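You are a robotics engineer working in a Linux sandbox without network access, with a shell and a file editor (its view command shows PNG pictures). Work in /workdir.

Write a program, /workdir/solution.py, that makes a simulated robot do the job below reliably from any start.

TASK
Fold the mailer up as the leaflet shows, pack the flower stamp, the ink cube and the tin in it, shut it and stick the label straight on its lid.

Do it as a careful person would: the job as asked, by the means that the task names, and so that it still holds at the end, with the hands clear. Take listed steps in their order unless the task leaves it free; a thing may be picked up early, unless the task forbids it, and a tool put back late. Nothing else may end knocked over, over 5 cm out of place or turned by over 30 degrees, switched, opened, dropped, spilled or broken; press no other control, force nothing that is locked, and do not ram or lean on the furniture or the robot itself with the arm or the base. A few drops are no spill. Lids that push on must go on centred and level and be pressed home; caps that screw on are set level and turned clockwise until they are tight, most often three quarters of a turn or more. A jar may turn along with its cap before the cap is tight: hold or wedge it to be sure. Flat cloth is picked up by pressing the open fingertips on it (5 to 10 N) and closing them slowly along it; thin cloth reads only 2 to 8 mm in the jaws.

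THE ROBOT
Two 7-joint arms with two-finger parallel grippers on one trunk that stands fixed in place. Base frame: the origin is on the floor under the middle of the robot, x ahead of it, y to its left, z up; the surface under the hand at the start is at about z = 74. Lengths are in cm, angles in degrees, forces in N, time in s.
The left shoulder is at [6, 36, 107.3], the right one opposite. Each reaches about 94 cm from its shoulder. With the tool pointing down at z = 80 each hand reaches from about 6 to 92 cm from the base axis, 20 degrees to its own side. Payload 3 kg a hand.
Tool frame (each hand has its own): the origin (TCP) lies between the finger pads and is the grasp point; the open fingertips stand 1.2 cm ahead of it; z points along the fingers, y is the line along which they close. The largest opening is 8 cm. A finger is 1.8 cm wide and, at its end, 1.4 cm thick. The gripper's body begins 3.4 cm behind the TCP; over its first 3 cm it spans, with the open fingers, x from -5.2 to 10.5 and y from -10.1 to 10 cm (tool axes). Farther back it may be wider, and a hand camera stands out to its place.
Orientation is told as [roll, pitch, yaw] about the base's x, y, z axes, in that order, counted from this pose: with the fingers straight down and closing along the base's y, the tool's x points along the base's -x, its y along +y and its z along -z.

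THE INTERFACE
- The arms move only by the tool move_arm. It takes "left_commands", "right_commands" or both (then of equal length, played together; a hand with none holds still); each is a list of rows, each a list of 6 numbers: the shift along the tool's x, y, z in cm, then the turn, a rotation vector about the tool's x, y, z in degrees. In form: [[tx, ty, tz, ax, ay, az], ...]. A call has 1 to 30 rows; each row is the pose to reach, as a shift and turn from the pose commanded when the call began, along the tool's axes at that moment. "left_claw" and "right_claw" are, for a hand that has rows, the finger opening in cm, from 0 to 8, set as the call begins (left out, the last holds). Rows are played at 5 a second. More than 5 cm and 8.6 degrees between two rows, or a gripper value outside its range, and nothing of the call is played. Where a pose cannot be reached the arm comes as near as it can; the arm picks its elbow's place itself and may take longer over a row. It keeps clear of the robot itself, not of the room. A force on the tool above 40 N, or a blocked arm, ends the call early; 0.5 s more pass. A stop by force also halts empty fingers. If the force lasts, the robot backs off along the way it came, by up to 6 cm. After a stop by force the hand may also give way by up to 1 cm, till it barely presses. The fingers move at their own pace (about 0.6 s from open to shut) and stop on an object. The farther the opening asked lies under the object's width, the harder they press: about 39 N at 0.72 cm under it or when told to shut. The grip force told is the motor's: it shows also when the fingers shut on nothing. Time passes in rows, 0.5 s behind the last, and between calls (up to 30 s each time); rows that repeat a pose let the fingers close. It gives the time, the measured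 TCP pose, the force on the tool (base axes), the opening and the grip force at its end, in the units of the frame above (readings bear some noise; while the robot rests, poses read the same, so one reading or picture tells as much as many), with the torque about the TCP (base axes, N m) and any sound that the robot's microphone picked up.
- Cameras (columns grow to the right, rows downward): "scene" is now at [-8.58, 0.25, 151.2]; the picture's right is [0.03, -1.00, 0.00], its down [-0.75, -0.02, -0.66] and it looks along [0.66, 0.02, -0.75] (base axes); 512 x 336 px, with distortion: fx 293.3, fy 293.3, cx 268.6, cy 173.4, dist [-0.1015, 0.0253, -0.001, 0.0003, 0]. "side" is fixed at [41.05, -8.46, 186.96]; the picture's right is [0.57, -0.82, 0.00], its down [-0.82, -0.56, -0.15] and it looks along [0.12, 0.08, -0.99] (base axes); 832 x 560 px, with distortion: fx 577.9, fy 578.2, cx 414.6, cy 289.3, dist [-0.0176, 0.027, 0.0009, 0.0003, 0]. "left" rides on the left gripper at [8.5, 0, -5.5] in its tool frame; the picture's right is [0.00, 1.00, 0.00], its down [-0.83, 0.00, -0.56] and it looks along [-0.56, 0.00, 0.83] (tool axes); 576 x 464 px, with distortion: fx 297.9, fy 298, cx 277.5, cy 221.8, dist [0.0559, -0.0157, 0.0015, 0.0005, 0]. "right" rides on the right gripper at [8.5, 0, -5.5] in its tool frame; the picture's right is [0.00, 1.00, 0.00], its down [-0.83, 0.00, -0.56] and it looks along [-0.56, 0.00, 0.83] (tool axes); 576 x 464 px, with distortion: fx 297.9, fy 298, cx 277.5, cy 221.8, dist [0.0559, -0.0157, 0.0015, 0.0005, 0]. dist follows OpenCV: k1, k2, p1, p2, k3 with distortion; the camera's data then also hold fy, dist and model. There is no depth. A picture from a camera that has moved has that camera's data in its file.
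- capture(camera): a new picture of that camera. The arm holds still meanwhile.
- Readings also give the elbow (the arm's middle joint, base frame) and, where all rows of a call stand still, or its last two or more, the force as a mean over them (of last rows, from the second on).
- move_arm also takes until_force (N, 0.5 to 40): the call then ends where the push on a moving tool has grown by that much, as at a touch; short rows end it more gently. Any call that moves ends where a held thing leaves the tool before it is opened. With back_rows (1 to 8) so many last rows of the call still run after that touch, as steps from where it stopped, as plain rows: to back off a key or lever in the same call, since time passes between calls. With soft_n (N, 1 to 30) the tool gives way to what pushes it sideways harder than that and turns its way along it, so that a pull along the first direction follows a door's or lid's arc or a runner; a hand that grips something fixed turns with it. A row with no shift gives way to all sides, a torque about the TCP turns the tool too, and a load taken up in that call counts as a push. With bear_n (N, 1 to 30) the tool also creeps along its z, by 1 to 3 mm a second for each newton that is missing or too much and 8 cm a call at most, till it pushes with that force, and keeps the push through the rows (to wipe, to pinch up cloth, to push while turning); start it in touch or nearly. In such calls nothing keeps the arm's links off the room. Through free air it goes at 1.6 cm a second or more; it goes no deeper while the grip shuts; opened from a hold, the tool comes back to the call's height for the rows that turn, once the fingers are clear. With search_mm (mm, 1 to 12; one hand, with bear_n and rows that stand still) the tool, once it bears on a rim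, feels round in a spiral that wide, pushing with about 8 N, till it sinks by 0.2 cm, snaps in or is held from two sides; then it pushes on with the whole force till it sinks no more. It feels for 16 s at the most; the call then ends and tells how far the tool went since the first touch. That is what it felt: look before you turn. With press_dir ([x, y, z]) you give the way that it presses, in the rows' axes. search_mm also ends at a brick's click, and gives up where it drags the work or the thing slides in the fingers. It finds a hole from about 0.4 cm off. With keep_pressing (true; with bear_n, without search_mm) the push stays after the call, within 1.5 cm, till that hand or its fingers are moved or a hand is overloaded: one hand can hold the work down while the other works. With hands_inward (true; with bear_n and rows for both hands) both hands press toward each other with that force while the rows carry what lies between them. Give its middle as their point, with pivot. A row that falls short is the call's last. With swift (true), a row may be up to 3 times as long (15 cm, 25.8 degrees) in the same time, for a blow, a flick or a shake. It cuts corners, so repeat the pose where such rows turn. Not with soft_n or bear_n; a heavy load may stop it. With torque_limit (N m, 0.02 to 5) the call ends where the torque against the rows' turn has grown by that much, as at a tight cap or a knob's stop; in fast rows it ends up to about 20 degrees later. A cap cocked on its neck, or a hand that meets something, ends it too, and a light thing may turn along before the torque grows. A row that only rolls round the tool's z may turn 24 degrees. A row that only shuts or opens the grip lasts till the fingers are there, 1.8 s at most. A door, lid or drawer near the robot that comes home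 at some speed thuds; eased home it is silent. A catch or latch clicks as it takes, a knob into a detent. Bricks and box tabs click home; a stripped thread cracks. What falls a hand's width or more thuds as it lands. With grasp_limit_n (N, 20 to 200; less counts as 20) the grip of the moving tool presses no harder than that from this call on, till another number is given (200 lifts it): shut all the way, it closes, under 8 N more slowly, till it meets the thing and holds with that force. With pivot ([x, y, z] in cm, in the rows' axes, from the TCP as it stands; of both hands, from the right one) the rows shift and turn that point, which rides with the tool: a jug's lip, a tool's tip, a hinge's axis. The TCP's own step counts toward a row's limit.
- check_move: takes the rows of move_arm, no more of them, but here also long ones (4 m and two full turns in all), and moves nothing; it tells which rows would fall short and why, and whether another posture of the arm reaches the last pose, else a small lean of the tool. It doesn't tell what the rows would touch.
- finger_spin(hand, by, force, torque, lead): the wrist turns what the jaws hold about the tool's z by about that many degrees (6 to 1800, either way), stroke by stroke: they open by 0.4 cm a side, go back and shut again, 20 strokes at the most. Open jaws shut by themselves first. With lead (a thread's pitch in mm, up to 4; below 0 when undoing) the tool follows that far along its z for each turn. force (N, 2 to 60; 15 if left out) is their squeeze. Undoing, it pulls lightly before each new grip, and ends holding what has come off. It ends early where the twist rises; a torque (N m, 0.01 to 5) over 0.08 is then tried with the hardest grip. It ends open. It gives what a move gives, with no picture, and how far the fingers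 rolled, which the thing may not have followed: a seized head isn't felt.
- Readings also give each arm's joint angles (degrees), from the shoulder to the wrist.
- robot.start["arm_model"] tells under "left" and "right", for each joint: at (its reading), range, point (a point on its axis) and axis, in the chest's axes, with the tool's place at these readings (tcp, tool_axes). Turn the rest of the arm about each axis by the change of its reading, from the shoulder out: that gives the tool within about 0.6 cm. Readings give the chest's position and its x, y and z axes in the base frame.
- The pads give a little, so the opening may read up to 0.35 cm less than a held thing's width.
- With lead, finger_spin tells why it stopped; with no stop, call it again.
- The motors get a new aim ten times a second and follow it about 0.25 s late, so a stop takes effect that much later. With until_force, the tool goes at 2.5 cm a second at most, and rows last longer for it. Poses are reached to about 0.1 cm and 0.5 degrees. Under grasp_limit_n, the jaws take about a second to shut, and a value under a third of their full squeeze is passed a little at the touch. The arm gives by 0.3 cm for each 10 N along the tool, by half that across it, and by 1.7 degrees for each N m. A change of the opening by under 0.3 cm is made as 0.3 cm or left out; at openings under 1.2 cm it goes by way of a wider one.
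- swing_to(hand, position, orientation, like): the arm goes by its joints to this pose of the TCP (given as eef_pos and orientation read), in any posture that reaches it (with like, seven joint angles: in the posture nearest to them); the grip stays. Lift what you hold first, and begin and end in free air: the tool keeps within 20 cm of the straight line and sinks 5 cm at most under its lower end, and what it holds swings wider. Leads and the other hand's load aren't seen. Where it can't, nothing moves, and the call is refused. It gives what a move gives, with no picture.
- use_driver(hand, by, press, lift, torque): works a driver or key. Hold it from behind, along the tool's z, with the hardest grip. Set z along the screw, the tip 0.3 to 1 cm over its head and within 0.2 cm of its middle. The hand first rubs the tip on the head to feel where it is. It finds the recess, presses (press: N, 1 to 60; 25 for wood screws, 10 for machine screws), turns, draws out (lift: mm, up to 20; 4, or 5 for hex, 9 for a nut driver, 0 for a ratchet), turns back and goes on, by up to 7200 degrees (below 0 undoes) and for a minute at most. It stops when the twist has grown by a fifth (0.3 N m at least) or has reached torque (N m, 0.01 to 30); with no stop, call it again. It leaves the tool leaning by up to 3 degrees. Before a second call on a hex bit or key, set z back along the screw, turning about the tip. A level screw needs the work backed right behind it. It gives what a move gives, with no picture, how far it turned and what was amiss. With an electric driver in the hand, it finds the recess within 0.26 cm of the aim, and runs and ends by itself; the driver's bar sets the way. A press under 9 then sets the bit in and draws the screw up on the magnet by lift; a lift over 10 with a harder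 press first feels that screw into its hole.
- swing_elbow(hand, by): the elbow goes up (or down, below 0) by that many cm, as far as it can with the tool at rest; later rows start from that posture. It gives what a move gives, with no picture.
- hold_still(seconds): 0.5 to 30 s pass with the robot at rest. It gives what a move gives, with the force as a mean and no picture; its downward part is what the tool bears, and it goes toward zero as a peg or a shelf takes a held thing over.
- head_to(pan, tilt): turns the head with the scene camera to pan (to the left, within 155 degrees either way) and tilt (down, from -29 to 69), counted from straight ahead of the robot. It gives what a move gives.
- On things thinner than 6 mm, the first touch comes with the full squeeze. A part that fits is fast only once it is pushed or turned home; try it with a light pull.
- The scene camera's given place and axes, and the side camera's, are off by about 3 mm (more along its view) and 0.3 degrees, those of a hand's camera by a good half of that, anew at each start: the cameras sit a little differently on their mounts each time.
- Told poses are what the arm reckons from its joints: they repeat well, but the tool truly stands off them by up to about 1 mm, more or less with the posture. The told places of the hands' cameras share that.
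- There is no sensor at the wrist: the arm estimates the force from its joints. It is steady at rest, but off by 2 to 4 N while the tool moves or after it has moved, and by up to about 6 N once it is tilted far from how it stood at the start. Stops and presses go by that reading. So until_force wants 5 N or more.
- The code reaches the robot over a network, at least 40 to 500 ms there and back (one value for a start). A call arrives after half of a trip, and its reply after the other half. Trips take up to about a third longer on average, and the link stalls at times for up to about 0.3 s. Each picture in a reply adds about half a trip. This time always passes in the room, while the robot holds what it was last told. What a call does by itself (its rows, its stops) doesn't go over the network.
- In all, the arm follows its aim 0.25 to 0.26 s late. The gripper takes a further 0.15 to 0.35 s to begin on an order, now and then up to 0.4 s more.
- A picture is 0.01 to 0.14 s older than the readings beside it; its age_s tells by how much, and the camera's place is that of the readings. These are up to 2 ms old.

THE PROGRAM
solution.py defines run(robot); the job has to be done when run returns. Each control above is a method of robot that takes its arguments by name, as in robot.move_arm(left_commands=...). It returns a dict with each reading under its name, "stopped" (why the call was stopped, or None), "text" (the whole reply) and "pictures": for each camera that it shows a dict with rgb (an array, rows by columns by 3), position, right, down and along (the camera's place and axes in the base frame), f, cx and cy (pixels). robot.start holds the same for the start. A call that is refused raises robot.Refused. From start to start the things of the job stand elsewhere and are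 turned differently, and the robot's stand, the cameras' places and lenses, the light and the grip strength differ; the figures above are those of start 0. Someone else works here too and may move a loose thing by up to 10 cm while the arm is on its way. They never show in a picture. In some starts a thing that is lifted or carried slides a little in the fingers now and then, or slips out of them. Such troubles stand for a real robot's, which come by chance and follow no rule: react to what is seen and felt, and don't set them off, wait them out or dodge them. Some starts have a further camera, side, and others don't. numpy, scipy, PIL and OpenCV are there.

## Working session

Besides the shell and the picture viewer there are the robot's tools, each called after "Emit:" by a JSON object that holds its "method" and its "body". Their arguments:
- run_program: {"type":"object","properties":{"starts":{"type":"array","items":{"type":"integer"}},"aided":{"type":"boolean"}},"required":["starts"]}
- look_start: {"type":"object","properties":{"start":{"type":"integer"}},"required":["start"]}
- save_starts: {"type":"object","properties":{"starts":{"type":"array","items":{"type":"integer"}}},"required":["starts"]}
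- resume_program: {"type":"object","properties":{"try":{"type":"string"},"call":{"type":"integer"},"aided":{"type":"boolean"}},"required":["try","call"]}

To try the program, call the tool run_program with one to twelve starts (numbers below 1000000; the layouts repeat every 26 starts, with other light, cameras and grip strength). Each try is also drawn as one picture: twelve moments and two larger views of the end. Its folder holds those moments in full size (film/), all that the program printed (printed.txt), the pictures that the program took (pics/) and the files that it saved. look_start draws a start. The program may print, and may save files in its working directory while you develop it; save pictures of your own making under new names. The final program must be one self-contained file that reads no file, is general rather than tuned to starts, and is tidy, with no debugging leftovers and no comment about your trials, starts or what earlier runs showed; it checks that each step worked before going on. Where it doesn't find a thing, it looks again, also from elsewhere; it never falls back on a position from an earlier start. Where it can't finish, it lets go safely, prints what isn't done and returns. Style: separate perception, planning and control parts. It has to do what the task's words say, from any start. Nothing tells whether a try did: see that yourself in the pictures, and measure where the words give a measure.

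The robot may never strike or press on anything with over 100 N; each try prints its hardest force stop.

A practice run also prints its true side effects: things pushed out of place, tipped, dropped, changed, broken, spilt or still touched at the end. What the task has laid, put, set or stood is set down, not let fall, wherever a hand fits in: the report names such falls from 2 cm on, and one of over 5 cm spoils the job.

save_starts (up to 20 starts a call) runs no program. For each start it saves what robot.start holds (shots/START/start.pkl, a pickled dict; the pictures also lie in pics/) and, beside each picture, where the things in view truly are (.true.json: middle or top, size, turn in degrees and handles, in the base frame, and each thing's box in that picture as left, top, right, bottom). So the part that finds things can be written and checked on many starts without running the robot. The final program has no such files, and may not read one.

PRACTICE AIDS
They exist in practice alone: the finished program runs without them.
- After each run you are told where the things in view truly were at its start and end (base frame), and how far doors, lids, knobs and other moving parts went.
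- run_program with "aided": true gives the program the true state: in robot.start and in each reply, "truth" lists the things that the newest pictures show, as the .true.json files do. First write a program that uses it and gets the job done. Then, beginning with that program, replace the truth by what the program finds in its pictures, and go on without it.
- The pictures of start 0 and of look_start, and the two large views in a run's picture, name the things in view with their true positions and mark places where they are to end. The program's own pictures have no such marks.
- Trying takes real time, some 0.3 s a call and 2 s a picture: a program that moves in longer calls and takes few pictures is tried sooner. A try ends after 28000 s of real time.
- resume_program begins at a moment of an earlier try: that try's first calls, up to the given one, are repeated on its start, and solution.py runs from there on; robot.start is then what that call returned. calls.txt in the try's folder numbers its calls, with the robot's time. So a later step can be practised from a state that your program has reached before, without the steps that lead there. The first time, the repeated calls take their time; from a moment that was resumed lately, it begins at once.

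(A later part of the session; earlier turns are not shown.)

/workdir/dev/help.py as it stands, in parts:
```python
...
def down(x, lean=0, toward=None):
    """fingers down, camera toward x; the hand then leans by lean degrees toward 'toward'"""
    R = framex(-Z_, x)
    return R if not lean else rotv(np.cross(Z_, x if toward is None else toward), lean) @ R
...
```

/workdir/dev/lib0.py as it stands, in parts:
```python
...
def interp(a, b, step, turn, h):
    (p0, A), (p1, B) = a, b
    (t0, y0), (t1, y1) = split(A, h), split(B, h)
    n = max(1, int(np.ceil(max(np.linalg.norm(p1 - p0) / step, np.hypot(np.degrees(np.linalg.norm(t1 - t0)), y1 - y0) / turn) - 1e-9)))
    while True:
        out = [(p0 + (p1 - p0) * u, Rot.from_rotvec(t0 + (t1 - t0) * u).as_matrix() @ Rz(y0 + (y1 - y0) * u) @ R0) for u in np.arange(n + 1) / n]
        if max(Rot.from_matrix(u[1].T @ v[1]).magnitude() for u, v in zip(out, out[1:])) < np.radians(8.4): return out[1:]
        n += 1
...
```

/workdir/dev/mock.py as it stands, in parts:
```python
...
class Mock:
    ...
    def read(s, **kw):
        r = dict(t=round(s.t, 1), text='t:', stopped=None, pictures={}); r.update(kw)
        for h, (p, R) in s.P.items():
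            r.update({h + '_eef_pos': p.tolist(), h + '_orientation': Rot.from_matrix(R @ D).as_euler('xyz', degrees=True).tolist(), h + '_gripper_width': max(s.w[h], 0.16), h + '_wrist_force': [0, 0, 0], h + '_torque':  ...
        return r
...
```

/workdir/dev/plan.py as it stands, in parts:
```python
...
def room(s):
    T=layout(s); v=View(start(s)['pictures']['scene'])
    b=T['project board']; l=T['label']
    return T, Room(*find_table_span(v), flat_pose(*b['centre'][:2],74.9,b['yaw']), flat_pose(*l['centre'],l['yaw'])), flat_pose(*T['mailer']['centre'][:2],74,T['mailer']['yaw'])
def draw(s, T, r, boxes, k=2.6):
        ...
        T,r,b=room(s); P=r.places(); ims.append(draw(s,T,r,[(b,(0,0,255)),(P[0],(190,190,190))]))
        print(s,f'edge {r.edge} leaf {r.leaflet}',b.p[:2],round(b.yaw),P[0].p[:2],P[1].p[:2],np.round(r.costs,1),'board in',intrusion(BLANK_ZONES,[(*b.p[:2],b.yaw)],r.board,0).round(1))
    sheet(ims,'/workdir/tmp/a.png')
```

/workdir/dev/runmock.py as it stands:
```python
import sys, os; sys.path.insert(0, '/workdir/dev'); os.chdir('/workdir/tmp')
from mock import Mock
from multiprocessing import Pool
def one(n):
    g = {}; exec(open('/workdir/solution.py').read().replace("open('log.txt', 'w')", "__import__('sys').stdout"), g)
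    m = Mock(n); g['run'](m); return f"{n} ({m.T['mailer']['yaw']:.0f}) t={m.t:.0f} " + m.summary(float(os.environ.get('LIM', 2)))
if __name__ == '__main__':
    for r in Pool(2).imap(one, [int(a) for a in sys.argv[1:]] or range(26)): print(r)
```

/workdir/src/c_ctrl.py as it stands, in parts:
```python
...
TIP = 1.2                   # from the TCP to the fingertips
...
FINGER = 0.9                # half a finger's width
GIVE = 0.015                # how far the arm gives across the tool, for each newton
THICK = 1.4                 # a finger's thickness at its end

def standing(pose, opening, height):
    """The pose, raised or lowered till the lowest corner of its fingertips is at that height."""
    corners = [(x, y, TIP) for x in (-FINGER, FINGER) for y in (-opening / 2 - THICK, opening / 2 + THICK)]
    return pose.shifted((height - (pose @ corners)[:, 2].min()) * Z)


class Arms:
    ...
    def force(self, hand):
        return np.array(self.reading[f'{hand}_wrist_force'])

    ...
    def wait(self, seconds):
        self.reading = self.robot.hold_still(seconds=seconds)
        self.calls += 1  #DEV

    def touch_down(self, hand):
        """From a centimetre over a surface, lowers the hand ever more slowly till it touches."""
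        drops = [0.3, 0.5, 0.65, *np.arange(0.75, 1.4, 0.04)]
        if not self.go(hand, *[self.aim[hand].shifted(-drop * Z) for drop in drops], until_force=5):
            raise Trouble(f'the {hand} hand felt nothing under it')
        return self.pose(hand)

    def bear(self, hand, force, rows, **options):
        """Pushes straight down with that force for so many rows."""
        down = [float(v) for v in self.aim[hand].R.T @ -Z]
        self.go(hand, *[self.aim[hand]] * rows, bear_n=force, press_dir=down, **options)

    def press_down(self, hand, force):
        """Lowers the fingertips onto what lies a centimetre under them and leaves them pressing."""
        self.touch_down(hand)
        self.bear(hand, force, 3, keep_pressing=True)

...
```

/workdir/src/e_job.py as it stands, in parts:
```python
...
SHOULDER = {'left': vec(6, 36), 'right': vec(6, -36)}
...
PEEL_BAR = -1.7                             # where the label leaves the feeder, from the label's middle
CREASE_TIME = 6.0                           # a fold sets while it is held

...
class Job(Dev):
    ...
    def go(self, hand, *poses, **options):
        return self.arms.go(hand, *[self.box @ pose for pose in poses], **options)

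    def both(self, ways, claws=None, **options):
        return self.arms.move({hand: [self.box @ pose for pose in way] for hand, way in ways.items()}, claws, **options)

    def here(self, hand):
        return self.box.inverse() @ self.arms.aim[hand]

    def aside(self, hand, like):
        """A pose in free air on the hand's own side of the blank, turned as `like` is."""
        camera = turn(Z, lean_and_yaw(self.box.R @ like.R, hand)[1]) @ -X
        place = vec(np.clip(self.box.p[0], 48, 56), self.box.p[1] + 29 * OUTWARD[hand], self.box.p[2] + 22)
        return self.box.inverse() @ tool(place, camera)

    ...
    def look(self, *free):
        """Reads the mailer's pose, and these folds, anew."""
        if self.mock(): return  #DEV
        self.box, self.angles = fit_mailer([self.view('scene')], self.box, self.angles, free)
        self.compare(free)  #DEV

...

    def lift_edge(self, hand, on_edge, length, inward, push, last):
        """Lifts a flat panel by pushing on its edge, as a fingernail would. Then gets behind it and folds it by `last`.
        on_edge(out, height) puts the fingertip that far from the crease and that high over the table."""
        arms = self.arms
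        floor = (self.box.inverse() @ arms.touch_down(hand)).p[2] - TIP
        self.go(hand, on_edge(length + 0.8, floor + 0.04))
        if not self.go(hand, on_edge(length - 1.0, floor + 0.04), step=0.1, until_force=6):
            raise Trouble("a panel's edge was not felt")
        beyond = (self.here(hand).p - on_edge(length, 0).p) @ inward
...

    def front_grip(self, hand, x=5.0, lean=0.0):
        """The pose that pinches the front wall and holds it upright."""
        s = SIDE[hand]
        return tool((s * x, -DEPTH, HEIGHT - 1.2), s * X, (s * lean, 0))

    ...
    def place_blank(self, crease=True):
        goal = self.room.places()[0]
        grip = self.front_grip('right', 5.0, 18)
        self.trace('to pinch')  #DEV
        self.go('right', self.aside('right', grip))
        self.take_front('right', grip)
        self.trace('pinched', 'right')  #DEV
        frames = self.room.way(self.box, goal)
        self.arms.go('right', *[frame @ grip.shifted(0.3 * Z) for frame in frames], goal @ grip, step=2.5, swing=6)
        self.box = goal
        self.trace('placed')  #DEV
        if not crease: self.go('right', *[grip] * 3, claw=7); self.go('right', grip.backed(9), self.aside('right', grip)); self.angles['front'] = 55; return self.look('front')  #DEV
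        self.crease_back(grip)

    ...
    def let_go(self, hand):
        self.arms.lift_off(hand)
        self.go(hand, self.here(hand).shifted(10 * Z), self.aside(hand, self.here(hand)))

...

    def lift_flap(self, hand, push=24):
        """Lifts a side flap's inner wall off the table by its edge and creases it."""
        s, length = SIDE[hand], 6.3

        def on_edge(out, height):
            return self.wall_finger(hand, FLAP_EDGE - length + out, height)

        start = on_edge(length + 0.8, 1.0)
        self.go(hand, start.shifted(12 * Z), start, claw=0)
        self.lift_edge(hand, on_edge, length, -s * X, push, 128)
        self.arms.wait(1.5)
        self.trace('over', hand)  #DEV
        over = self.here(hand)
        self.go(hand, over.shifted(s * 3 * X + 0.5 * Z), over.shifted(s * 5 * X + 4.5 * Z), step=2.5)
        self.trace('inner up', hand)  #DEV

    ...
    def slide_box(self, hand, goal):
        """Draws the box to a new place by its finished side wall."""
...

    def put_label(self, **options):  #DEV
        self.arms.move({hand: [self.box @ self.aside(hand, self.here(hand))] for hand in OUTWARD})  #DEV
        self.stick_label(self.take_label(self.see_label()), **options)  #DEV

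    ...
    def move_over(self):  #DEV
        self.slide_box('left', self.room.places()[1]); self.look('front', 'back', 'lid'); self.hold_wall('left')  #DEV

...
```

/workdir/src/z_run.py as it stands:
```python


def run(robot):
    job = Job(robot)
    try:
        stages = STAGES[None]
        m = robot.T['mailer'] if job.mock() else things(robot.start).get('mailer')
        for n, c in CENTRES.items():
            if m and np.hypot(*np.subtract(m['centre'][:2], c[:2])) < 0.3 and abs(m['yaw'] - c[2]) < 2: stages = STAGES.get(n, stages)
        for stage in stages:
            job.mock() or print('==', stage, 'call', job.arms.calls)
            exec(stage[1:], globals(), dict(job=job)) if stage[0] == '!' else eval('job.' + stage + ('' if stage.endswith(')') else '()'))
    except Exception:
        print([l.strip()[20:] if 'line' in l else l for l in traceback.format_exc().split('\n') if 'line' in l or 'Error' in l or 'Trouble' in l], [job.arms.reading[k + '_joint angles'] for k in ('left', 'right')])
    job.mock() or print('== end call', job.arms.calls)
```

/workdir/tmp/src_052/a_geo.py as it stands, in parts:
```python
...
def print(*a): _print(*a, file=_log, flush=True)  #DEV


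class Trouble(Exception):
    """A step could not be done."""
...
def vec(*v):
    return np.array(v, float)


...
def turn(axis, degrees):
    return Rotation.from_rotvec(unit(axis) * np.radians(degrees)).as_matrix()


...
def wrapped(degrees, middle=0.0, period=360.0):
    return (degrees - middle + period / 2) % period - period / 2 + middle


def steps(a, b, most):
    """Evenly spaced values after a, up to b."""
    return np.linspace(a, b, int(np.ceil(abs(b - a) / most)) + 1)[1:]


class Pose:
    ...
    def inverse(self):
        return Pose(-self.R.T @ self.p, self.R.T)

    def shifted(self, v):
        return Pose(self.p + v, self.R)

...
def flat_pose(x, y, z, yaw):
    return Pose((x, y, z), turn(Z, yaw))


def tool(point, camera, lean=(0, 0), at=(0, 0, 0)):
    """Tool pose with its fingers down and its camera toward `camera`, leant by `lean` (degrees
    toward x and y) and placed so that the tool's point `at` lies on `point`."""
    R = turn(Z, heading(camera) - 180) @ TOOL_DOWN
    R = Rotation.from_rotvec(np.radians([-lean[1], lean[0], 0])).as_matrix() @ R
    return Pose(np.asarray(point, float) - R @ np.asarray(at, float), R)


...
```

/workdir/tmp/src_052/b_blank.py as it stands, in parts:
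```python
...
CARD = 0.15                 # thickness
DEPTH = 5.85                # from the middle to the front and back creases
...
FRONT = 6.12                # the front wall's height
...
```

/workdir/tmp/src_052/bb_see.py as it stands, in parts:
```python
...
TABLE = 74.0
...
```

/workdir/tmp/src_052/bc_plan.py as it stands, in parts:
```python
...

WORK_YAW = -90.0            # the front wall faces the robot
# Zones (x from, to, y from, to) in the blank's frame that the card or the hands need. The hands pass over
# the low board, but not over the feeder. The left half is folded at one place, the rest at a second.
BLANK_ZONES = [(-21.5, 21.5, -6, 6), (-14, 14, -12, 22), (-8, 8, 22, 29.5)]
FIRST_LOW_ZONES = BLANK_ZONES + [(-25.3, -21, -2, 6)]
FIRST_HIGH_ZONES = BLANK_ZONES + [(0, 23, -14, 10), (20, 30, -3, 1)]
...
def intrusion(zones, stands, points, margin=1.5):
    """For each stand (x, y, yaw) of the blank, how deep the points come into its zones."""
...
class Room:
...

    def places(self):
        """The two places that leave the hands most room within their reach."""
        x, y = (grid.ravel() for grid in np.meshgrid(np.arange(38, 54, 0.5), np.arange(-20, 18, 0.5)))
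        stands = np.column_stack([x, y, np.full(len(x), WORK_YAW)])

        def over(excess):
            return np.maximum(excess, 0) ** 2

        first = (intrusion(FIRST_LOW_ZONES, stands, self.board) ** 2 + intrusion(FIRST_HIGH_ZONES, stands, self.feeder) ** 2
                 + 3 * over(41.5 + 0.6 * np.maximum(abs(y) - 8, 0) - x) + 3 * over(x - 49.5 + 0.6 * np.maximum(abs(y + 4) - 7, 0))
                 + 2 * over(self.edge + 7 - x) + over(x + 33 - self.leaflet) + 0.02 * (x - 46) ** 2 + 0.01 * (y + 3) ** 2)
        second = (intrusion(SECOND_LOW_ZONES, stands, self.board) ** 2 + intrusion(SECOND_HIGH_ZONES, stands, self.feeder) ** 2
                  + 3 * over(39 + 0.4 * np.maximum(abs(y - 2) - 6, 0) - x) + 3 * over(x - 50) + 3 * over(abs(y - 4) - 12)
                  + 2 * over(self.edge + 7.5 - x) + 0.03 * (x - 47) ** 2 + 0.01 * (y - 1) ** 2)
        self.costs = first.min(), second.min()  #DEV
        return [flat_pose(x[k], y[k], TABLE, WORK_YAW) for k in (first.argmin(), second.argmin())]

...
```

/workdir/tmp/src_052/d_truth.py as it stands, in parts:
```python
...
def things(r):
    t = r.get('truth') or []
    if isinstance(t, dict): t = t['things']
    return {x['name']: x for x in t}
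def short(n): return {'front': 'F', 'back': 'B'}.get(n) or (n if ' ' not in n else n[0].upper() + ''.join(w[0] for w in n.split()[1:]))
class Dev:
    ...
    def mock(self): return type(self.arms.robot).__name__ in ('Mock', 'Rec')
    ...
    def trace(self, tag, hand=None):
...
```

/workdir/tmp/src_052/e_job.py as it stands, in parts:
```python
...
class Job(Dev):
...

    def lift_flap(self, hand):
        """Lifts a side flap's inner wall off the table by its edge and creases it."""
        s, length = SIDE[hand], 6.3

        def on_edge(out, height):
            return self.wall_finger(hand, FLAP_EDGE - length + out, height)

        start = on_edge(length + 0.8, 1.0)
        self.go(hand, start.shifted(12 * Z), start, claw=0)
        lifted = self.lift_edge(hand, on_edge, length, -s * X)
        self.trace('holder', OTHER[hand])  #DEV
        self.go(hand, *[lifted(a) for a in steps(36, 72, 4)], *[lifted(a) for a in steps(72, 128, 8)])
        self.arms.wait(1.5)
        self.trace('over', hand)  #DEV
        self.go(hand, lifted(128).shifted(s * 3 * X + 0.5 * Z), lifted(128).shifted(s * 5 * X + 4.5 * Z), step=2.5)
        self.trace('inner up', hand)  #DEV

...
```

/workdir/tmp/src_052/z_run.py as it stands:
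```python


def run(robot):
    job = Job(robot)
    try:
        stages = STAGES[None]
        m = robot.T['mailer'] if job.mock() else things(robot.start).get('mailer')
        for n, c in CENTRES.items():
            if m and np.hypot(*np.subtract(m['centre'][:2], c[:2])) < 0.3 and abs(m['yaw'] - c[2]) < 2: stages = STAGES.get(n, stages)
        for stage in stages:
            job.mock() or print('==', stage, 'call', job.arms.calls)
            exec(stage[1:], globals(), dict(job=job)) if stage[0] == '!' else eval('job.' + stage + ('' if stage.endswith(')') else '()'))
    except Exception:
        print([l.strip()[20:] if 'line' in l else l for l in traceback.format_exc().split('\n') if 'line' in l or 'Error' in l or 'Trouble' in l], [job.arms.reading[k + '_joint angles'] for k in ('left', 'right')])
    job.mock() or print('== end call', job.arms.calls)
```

View /workdir/tmp/a.png

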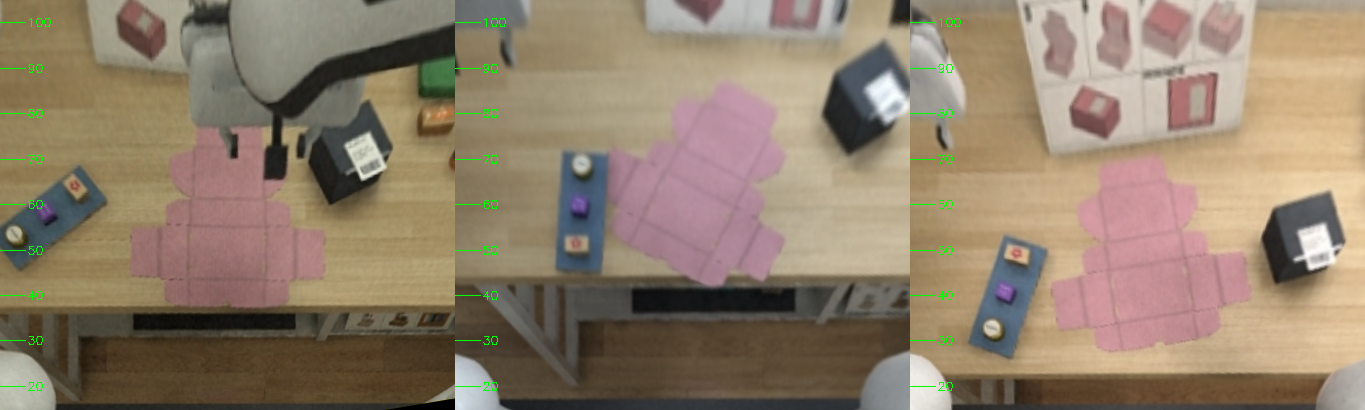

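```bash
cd /workdir && python3 - <<'E'
p='src/e_job.py'; s=open(p).read()
a=s.index('    def lift_edge('); b=s.index('    def front_grip(')
s=s[:a]+'''    def draw_blank(self, goal):
        """Draws the flat blank over the table with the open fingertips. A board that lies on it is held back."""
        arms, frames = self.arms, self.room.way(self.box, goal)
        swing = wrapped(goal.yaw - self.box.yaw)
        press = tool((2, 0, CARD + 1), self.box.R.T @ turn(Z, -swing / 2) @ -Y, at=(0, 0, TIP))
        caught = self.room.under_board(self.box)
        if caught:
            spots = self.board @ [(x, y, 1) for x in (-3.2, 3.2) for y in (-4.2, 4.2)]
            hold = tool(max(spots, key=lambda spot: np.linalg.norm(spot - self.box.p)), vec(-0.5, 1, 0), (0, 12), at=(FINGER, 0, TIP))
            arms.go('left', hold.shifted(14 * Z), hold, claw=0)
            arms.press_down('left', 10)
        else:
            self.go('left', self.aside('left', self.here('left')))
        self.go('right', press.shifted(14 * Z), press, claw=8)
        arms.touch_down('right')
        arms.bear('right', self.drag_force, 4)
        self.trace('pressed', 'right')  #DEV
        press = self.here('right')
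        for part in (frames[:8], frames[8:]):
            arms.go('right', *[frame @ press for frame in part], step=1.5, swing=5, bear_n=self.drag_force)
            self.box = part[-1]
            self.trace('drawn', 'right')  #DEV
        if caught:
            self.let_go('left')
        self.let_go('right')
        self.look()

    drag_force = 12

    def lift_edge(self, hand, on_edge, length, inward, last):
        """Lifts a flat panel by pushing on its edge, as a fingernail would. Then gets behind it and folds it by `last`.
        on_edge(out, height) puts the fingertip that far from the crease and that high over the table."""
        arms = self.arms
        floor = (self.box.inverse() @ arms.touch_down(hand)).p[2] - TIP - 0.05
        self.go(hand, *[on_edge(length + 0.8, floor)] * 3)
        idle, out = arms.force(hand), length + 0.3
        while True:
            self.go(hand, *[on_edge(out, floor)] * 3, step=0.08)
            push = (idle - arms.force(hand)) @ self.box.R @ inward
            if self.mock(): push = (length - out) * 30  #DEV
            else: print(f'   squeeze {length - out:.2f} push {push:.1f}')  #DEV
            if push > EDGE_PUSH:
                break
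            out -= 0.25 if push < 6 else 0.15
            if out < length - 1.5:
                raise Trouble("a panel's edge was not felt")
        beyond = length - out - 0.35
        self.trace(f'edge beyond {beyond:.2f} floor {floor:.2f}', hand)  #DEV

        def on_arc(angle, radius, under=0.0):
            a = np.radians(angle)
            return on_edge(radius * np.cos(a) - beyond, floor + radius * np.sin(a) - under)

        way = [on_arc(a, length - np.interp(a, [0, 25, 45, 64], [0.35, 0.5, 0.5, 0.35])) for a in steps(0, 64, 4)]
        self.go(hand, *way[:9])  #DEV
        self.trace('36', hand); way = way[9:]  #DEV
        self.go(hand, *way, *[way[-1]] * 5)
        self.trace('64', hand)  #DEV
        self.go(hand, on_arc(62, length + 1), on_arc(35, length + 1.5), on_arc(15, length + 1.2), on_arc(15, length + 0.7, 0.9), step=1.5)
        self.trace('behind', hand)  #DEV
        self.go(hand, *[on_arc(a, np.interp(a, [70, 100], [length, length - 1.2]), np.interp(a, [15, 25, 70, 100], [0.9, 1.2, 1.2, 0]))
                        for a in steps(10, last, 7)], step=1.5)

    def lift_front(self):
        """Lifts the front wall off the table by its edge while the other hand holds the base down."""
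        arms = self.arms
        hold = standing(tool((0.5, 3.4, 0), Y, (-14, 30), at=(FINGER, 0, TIP)), 0, CARD + 1)

        def on_edge(out, height):
            lean = np.interp(out, [1.0, 4.0], [17, 0])
            return tool((5.0, -DEPTH - out, height - THICK * np.sin(np.radians(lean))), -Y, (lean, 0), at=(-FINGER, 0, TIP))

        start = on_edge(FRONT + 0.8, 1.0)
        self.trace('to front')  #DEV
        self.both({'right': [self.aside('right', start)], 'left': [self.aside('left', hold)]}, {'right': 0, 'left': 0})
        self.both({'right': [start.shifted(vec(0, -2, 13)), start], 'left': [hold.shifted(12 * Z), hold]})
        arms.press_down('left', 27)
        self.lift_edge('right', on_edge, FRONT, Y, 104)
        arms.wait(3)
        self.trace('front over', 'right')  #DEV
        self.go('right', self.here('right').shifted(-7 * Y), start.shifted(vec(0, -1, 14)), self.aside('right', start), step=3)
        self.let_go('left')
        self.trace('front up')  #DEV
        self.angles['front'] = 57
        self.look('front')

'''+s[b:]
s=s.replace("def lift_flap(self, hand, push=24)","def lift_flap(self, hand)").replace("-s * X, push, 128)","-s * X, 128)")
s=s.replace('''CREASE_TIME = 6.0 ''','''EDGE_PUSH = 11.0                            # with this push a panel's edge clings to the fingertip
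CREASE_TIME = 6.0 ''')
s=s.replace("goal = self.room.places()[0]","goal = self.room.places()[1]").replace("self.slide_box('left', self.room.places()[1])","self.slide_box('left', self.room.places()[2])")
s=s.replace('''    def put_label(self, **options):  #DEV''','''    def draw(self, force=12):  #DEV
        self.drag_force = force; goal = self.room.places()[0]; self.mock() or print('goal', goal.p); self.draw_blank(goal)  #DEV
        if not self.mock(): T = things(self.arms.shot); print('board', self.board.p, self.board.yaw, T.get('project board', {}).get('centre'), T.get('project board', {}).get('yaw'))  #DEV

    def put_label(self, **options):  #DEV''')
open(p,'w').write(s)
p='src/c_ctrl.py'; s=open(p).read()
s=s.replace('''GIVE = 0.015                # how far the arm gives across the tool, for each newton
''','')
open(p,'w').write(s)
p='src/bc_plan.py'; s=open(p).read()
s=s.replace('''np.arange(38, 54, 0.5)''','''np.arange(38, 62, 0.5)''').replace('"""The two places that','"""The three places that')
s=s.replace('''        first = (intrusion(FIRST_LOW''','''        flat = (intrusion(BLANK_ZONES, stands, self.board) ** 2 + intrusion(FLAT_HIGH_ZONES, stands, self.feeder) ** 2
                + 3 * over(42.5 + 0.6 * np.maximum(abs(y) - 8, 0) - x) + 5 * over(self.edge + 15.5 - x) + over(x + 32 - self.leaflet)
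                + 0.02 * (x - 48.5) ** 2 + 0.01 * (y + 3) ** 2)
        first = (intrusion(FIRST_LOW''')
s=s.replace("self.costs = first.min(), second.min()","self.costs = flat.min(), first.min(), second.min()").replace("for k in (first.argmin(), second.argmin())","for k in (flat.argmin(), first.argmin(), second.argmin())")
s=s.replace('''FIRST_LOW_ZONES =''','''FLAT_HIGH_ZONES = BLANK_ZONES + [(0, 20, -19, 3)]
FIRST_LOW_ZONES =''',1)
s=s.replace('''    def places(self):''','''    def under_board(self, box):
        return intrusion(BLANK_ZONES, (*box.p[:2], box.yaw), self.board, margin=0.3) > 0

    def places(self):''')
s=s.replace("The left half is folded at one place, the rest at a second.","The front wall is lifted at one place, the left half folded at a second,\n# the rest at a third.")
open(p,'w').write(s)
E
sed -i 's/survey lift_front place_blank/survey draw lift_front place_blank/' build
./build survey draw lift_front "place_blank(False)" "hold_flap('right')" "lift_flap('left')"; OMP_NUM_THREADS=1 LIM=0.75 python3 dev/runmock.py | cut -c1-250; cd dev; sed -i 's/P\[0\].p\[:2\],P\[1\].p\[:2\]/[p.p[:2].tolist() for p in P]/' plan.py;  OMP_NUM_THREADS=1 python3 plan.py | cut -c1-130
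```

```text
0 (-125) t=125 
1 (-19) t=125 
2 (-80) t=125 
3 (-177) t=129 
4 (-95) t=125 
5 (-13) t=128 
6 (-91) t=125 
7 (-105) t=126 
8 (-72) t=125 
9 (-64) t=136 :l.board -1.9; placed:l.board 0.1; 64:l.board 0.7
10 (-77) t=125 
11 (-127) t=136 :l.board -2.0
12 (138) t=130 
13 (-105) t=126 
14 (-59) t=125 
15 (-69) t=125 
16 (-102) t=126 placed:r.feeder -0.4
17 (-147) t=128 
18 (-96) t=137 :l.board -2.0
19 (-81) t=125 placed:l.board -2.7; edge beyond 0.15 floor 0.00:l.board -2.3; 64:l.board -1.8; behind:l.board -1.8
20 (-26) t=127 
21 (-116) t=125 
22 (-118) t=138 :l.board -1.8
23 (-90) t=126 placed:l.board -2.3; edge beyond 0.15 floor 0.00:l.board -1.9; 64:l.board -1.8; behind:l.board -1.7
24 (-32) t=127 placed:l.board -2.7; edge beyond 0.15 floor 0.00:l.board -1.9; 64:l.board -1.8; behind:l.board -1.8
25 (-84) t=125 
0 edge 39.0 leaf 89.5 [57.5 -1.6] -125 [[54.5, -3.0], [46.0, -3.0], [47.0, 4.5]] [0.7 0.  0.1] board in [0.]
1 edge 39.0 leaf 89.5 [60.8 -3.3] -19 [[54.5, 1.0], [46.0, 2.5], [47.0, 11.5]] [0.9 0.3 1.1] board in [0.]
2 edge 34.0 leaf 83.5 [51.3  3.3] -80 [[49.5, -3.0], [46.0, -3.0], [47.0, 5.5]] [0.  0.  0.2] board in [0.]
3 edge 37.5 leaf 85.0 [59.7 -8.3] -177 [[53.0, -12.0], [45.5, -9.5], [46.5, -2.0]] [1.5 0.5 0.1] board in [0.]
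4 edge 38.0 leaf 89.0 [54.6 -9.7] -95 [[53.5, -9.0], [45.5, -10.0], [46.0, 1.0]] [1.  0.6 0. ] board in [0.]
5 edge 34.0 leaf 86.0 [ 54.8 -21.4] -13 [[49.5, -9.5], [43.0, -9.5], [47.0, -0.5]] [0.5 0.6 0. ] board in [0.]
6 edge 38.0 leaf 79.0 [49.6  0.3] -91 [[52.5, 0.5], [45.5, -2.5], [45.5, 10.0]] [35.7  0.   0.9] board in [0.]
7 edge 24.0 leaf 75.5 [40.9  0.2] -105 [[43.5, -0.5], [41.5, 1.0], [47.0, 11.5]] [0.6 0.6 1.5] board in [0.]
8 edge 33.5 leaf 83.5 [49.5 -3.4] -72 [[49.0, -4.5], [43.5, -8.5], [47.0, 2.5]] [0.  0.5 0. ] board in [0.]
9 edge 27.5 leaf 78.0 [43.2  7.6] -64 [[46.0, 0.5], [45.0, 1.5], [44.5, 11.0]] [0.2 1.  1.3] board in [2.1]
10 edge 38.5 leaf 87.0 [54.7  5.3] -77 [[54.0, -3.0], [46.0, -3.0], [46.5, 1.0]] [0.6 0.  0. ] board in [0.]
11 edge 28.5 leaf 80.0 [43.7 -7. ] -127 [[48.0, -11.5], [41.5, -8.0], [47.0, -1.5]] [0.8 0.8 0.1] board in [0.4]
12 edge 28.0 leaf 78.0 [49.5  3.7] 138 [[46.0, -3.0], [44.0, -2.5], [45.0, 8.0]] [0.1 0.1 0.6] board in [0.]
13 edge 28.0 leaf 78.5 [44.7 11.9] -105 [[43.5, 3.0], [43.5, 10.0], [50.0, 16.5]] [0.9 1.8 7. ] board in [0.]
14 edge 29.0 leaf 80.0 [44.8 -5.2] -59 [[48.0, -3.0], [45.0, -4.5], [46.0, 4.5]] [0.  0.  0.2] board in [0.]
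15 edge 38.5 leaf 88.5 [50.8 -3.1] -69 [[54.0, -3.0], [46.0, -3.0], [46.0, 1.0]] [0.6 0.  0. ] board in [0.]
16 edge 23.5 leaf 73.5 [41.3  7.2] -102 [[42.5, 6.0], [41.0, 3.5], [46.0, 16.5]] [ 2.5 14.3  4.6] board in [0.]
17 edge 38.5 leaf 88.5 [56.3 11.9] -147 [[54.0, -3.0], [46.0, -3.0], [46.5, 1.5]] [0.6 0.  0. ] board in [0.]
18 edge 34.0 leaf 85.5 [47.8  5.1] -96 [[49.5, 0.0], [42.0, -3.0], [43.5, 10.5]] [0.1 0.3 1.3] board in [3.5]
19 edge 23.0 leaf 72.0 [41.1 -3.2] -81 [[42.0, -3.0], [41.0, 1.0], [45.5, 6.5]] [ 5.6 16.3  0.5] board in [0.]
20 edge 28.5 leaf 78.0 [44.2 -1.1] -26 [[46.0, -3.0], [42.5, -1.5], [47.0, 10.0]] [0.1 0.3 0.9] board in [0.]
21 edge 33.5 leaf 82.5 [49.6 -4.2] -116 [[49.0, -1.5], [44.0, 0.0], [47.0, 9.0]] [0.  0.2 0.6] board in [0.]
22 edge 44.5 leaf 97.0 [56.2 -0.7] -118 [[60.0, -6.5], [50.5, -9.5], [51.0, 1.0]] [2.8 5.8 5.5] board in [3.]
23 edge 23.5 leaf 75.0 [40.3  1.4] -90 [[43.0, 6.5], [43.0, 8.0], [44.5, 16.0]] [ 4.9 12.1  6.1] board in [0.]
24 edge 32.5 leaf 83.5 [ 54.4 -13.2] -32 [[48.5, -13.5], [44.5, -12.0], [43.5, -2.5]] [1.1 6.1 0.7] board in [0.]
25 edge 33.0 leaf 84.5 [50.1 -3.6] -84 [[48.5, -3.0], [46.0, -4.5], [46.5, 2.0]] [0. 0. 0.] board in [0.]
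```

```bash
cd /workdir && python3 - <<'E'
p='src/e_job.py'; s=open(p).read()
a=s.index('    def draw_blank('); b=s.index('    drag_force = 12')
s=s[:a]+'''    def hold_board(self, shift):
        """Sets the left hand's open fingertips on the board, between the things on it, and slides it that far."""
        arms = self.arms
        spot = max(self.board @ [(0, y, 1) for y in (-4.2, 4.2)], key=lambda spot: np.linalg.norm(spot[:2] - SHOULDER['left']))
        hold = tool(spot, max((sign * self.board.R[:, 1] for sign in (1, -1)), key=lambda v: v @ vec(-0.5, 1, 0)), at=(0, 0, TIP))
        arms.go('left', hold.shifted(14 * Z), hold.shifted(2 * Z), claw=6)
        if arms.go('left', hold, step=0.5, until_force=8):
            raise Trouble('something lies under the fingers on the board')
        arms.touch_down('left')
        arms.bear('left', 10, 4)
        arms.shift('left', shift, step=0.5, bear_n=10, keep_pressing=True)
        self.board = self.board.shifted(shift)
        self.trace('board held', 'left')  #DEV

    def draw_blank(self):
        """Draws the flat blank over the table with the open fingertips. The board is held back where it lies
        on the blank, and slid aside a little where room is short."""
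        arms, caught, shift = self.arms, self.room.under_board(self.box), self.room.make_room()
        goal = self.room.places()[0]
        press = tool((2, 0, CARD + 1), self.box.R.T @ turn(Z, wrapped(self.box.yaw - goal.yaw) / 2) @ -Y, at=(0, 0, TIP))
        self.both({'left': [self.aside('left', self.here('left'))], 'right': [press.shifted(14 * Z)]}, {'right': 8})
        self.go('right', press)
        arms.press_down('right', self.drag_force)
        if caught or shift.any():
            self.hold_board(shift)
        self.trace(f'pressed {caught} {shift} {goal.p}', 'right')  #DEV
        press = self.here('right')
        arms.go('right', *[frame @ press for frame in self.room.way(self.box, goal)], step=1.5, swing=5, bear_n=self.drag_force)
        self.box = goal
        self.trace('drawn', 'right')  #DEV
        if caught or shift.any():
            self.let_go('left')
        self.let_go('right')
        self.look()

'''+s[b:]
s=s.replace("goal = self.room.places()[0]; self.mock() or print('goal', goal.p); self.draw_blank(goal)","self.draw_blank()")
open(p,'w').write(s)
p='src/bc_plan.py'; s=open(p).read()
s=s.replace('''    def places(self):
        """The three places that leave the hands most room within their reach."""
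''','''    def make_room(self):
        """The shift of the board, if one is needed, that the plan reckons with from now on."""
        shift = BOARD_SHIFT * Y * (self.rated_places()[1][1] > 2.5)
        self.board = self.board + shift[:2]
        return shift

    def places(self):
        return [place for place, _ in self.rated_places()]

    def rated_places(self):
        """The three places that leave the hands most room within their reach, each with how cramped it is."""
''')
s=s.replace('''        return [flat_pose(x[k], y[k], TABLE, WORK_YAW) for k in (flat.argmin(), first.argmin(), second.argmin())]''','''        return [(flat_pose(*stands[cost.argmin(), :2], TABLE, WORK_YAW), cost.min()) for cost in (flat, first, second)]''')
s=s.replace('''WORK_YAW = -90.0 ''','''BOARD_SHIFT = 3.8
WORK_YAW = -90.0 ''')
open(p,'w').write(s)
E
./build survey draw lift_front "place_blank(False)" "hold_flap('right')" "lift_flap('left')"; OMP_NUM_THREADS=1 LIM=0.75 python3 dev/runmock.py 9 11 16 18 19 22 23 24 | cut -c1-350; python3 -c "
import pickle; print(pickle.load(open('shots/0/start.pkl','rb'))['arm_model']['left']['range'])"
```

```text
['e 1451, in run', 'e 1, in <module>', 'e 1402, in draw', 'e 825, in draw_blank', 'e 808, in hold_board', 'Trouble: something lies under the fingers on the board'] [[13.79416744641407, 37.86194876995511, 0.7486771542958918, 112.26253445538335, -0.9186816029132301, 29.87550796371196, 31.179225148398903], [30.709288061989845, 26.28891721910392, 4.326
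['e 1451, in run', 'e 1, in <module>', 'e 1402, in draw', 'e 825, in draw_blank', 'e 808, in hold_board', 'Trouble: something lies under the fingers on the board'] [[4.630966868187845, 19.249519755629635, -0.809473638448659, 150.49148316724643, 1.5030255867595514, 10.273123931865682, 15.388092391655293], [39.299062396871705, 36.169226048311366, 7.3
['e 1451, in run', 'e 1, in <module>', 'e 1402, in draw', 'e 825, in draw_blank', 'e 808, in hold_board', 'Trouble: something lies under the fingers on the board'] [[-14.752160176799517, 18.414115833504177, -0.47572456062338175, 153.5912688959493, 1.078922718516776, 7.994867880684065, -118.2750185830004], [41.258638417831186, 33.66843003965802, 7.1
['e 1451, in run', 'e 1, in <module>', 'e 1402, in draw', 'e 825, in draw_blank', 'e 808, in hold_board', 'Trouble: something lies under the fingers on the board'] [[-2.760633913108269, 31.02589424986267, 2.153543207785048, 126.0227654219701, -2.8473827699163117, 22.995326346902054, -145.29549985984792], [35.9841243589017, 36.64210143459117, 6.4229
['e 1451, in run', 'e 1, in <module>', 'e 1402, in draw', 'e 825, in draw_blank', 'e 808, in hold_board', 'Trouble: something lies under the fingers on the board'] [[13.19143801717537, 32.38835600934005, 1.1889291425387591, 123.0027680156703, -1.5280580875900565, 24.621373479761342, 11.594465111976128], [28.854841502971414, 39.18628152921478, 4.989
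['e 1451, in run', 'e 1, in <module>', 'e 1402, in draw', 'e 825, in draw_blank', 'e 808, in hold_board', 'Trouble: something lies under the fingers on the board'] [[12.831363997604331, 17.331958859354913, 0.827410279047028, 156.1416205010618, -2.1701167309434264, 6.53602265663265, -3.2204060453966603], [33.3150247850179, 27.40181656392933, 5.60533
['e 1451, in run', 'e 1, in <module>', 'e 1402, in draw', 'e 825, in draw_blank', 'e 808, in hold_board', 'Trouble: something lies under the fingers on the board'] [[-3.012008537706406, 17.11042491834587, 0.29899111764055, 156.64207812604178, -0.8160867671132739, 6.244583603601746, -74.9129394934494], [37.517078699630176, 29.36527049106793, 6.44266
['e 1451, in run', 'e 1, in <module>', 'e 1402, in draw', 'e 825, in draw_blank', 'e 808, in hold_board', 'Trouble: something lies under the fingers on the board'] [[19.84735204562382, 19.82573580005215, 3.949389354591183, 150.45765972929175, -7.871169321177944, 9.843909522558985, -57.68302917179795], [17.951951601985837, 34.04969353375696, 4.66130
9 (-64) t=18 :l.board -0.5
11 (-127) t=17 :l.board -0.6
16 (-102) t=16 :l.board -0.8
18 (-96) t=17 :l.board -0.6
19 (-81) t=17 :l.board -0.8
22 (-118) t=17 :l.board -0.5
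23 (-90) t=16 :l.board -0.8
24 (-32) t=15 :l.board -0.8
[[-164.0, 164.0], [-99.0, 99.0], [-164.0, 164.0], [6.0, 174.0], [-164.0, 164.0], [-33.0, 179.0], [-209.0, 119.0]]
```

```bash
cd /workdir && sed -i "s/arms.go('left', hold, step=0.5, until_force=8)/arms.go('left', hold, step=0.5, until_force=9)/" src/e_job.py && sed -i 's/\[job.arms.reading\[k + .\_joint angles.\] for k in (.left., .right.)\]/[np.round(job.arms.reading[k + "_joint angles"]).tolist() for k in ("left", "right")]/' src/z_run.py && sed -i 's/np.round(job.arms.reading\[k + "_joint angles"\]).tolist()/np.int32(job.arms.reading[k + "_joint angles"]).tolist()/' src/z_run.py
t() { echo "survey draw($1) lift_front place_blank(False) hold_flap('right') lift_flap('left')"; }
./build $(t 12) @3,5 $(t 20); OMP_NUM_THREADS=1 LIM=0.75 python3 dev/runmock.py 9 11 16 18 19 22 23 24 | cut -c1-350
```

```text
9 (-64) t=142 :l.board -1.9; placed:l.board 0.1; 64:l.board 0.7
11 (-127) t=142 :l.board -2.0
16 (-102) t=139 :l.board -2.2; placed:r.feeder -0.5; placed:l.board -1.2; edge beyond 0.15 floor 0.00:l.board -0.1; 64:l.board -0.8; behind:l.board -0.1
18 (-96) t=140 :l.board -2.0
19 (-81) t=142 :l.board -2.2; placed:r.feeder 0.5; placed:l.board -2.6; edge beyond 0.15 floor 0.00:l.board -1.4; 64:l.board -1.8; behind:l.board -1.5
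22 (-118) t=141 :l.board -1.9; placed:l.board -1.4; edge beyond 0.15 floor 0.00:l.board -0.3; 64:l.board -0.9; behind:l.board -0.2
23 (-90) t=139 :l.board -2.2; placed:l.board -1.2; edge beyond 0.15 floor 0.00:l.board -0.8; 64:l.board -1.0; behind:l.board -0.8
24 (-32) t=139 :l.board -2.1; placed:l.board -2.3; edge beyond 0.15 floor 0.00:l.board -1.0; 64:l.board -1.8; behind:l.board -1.1
```

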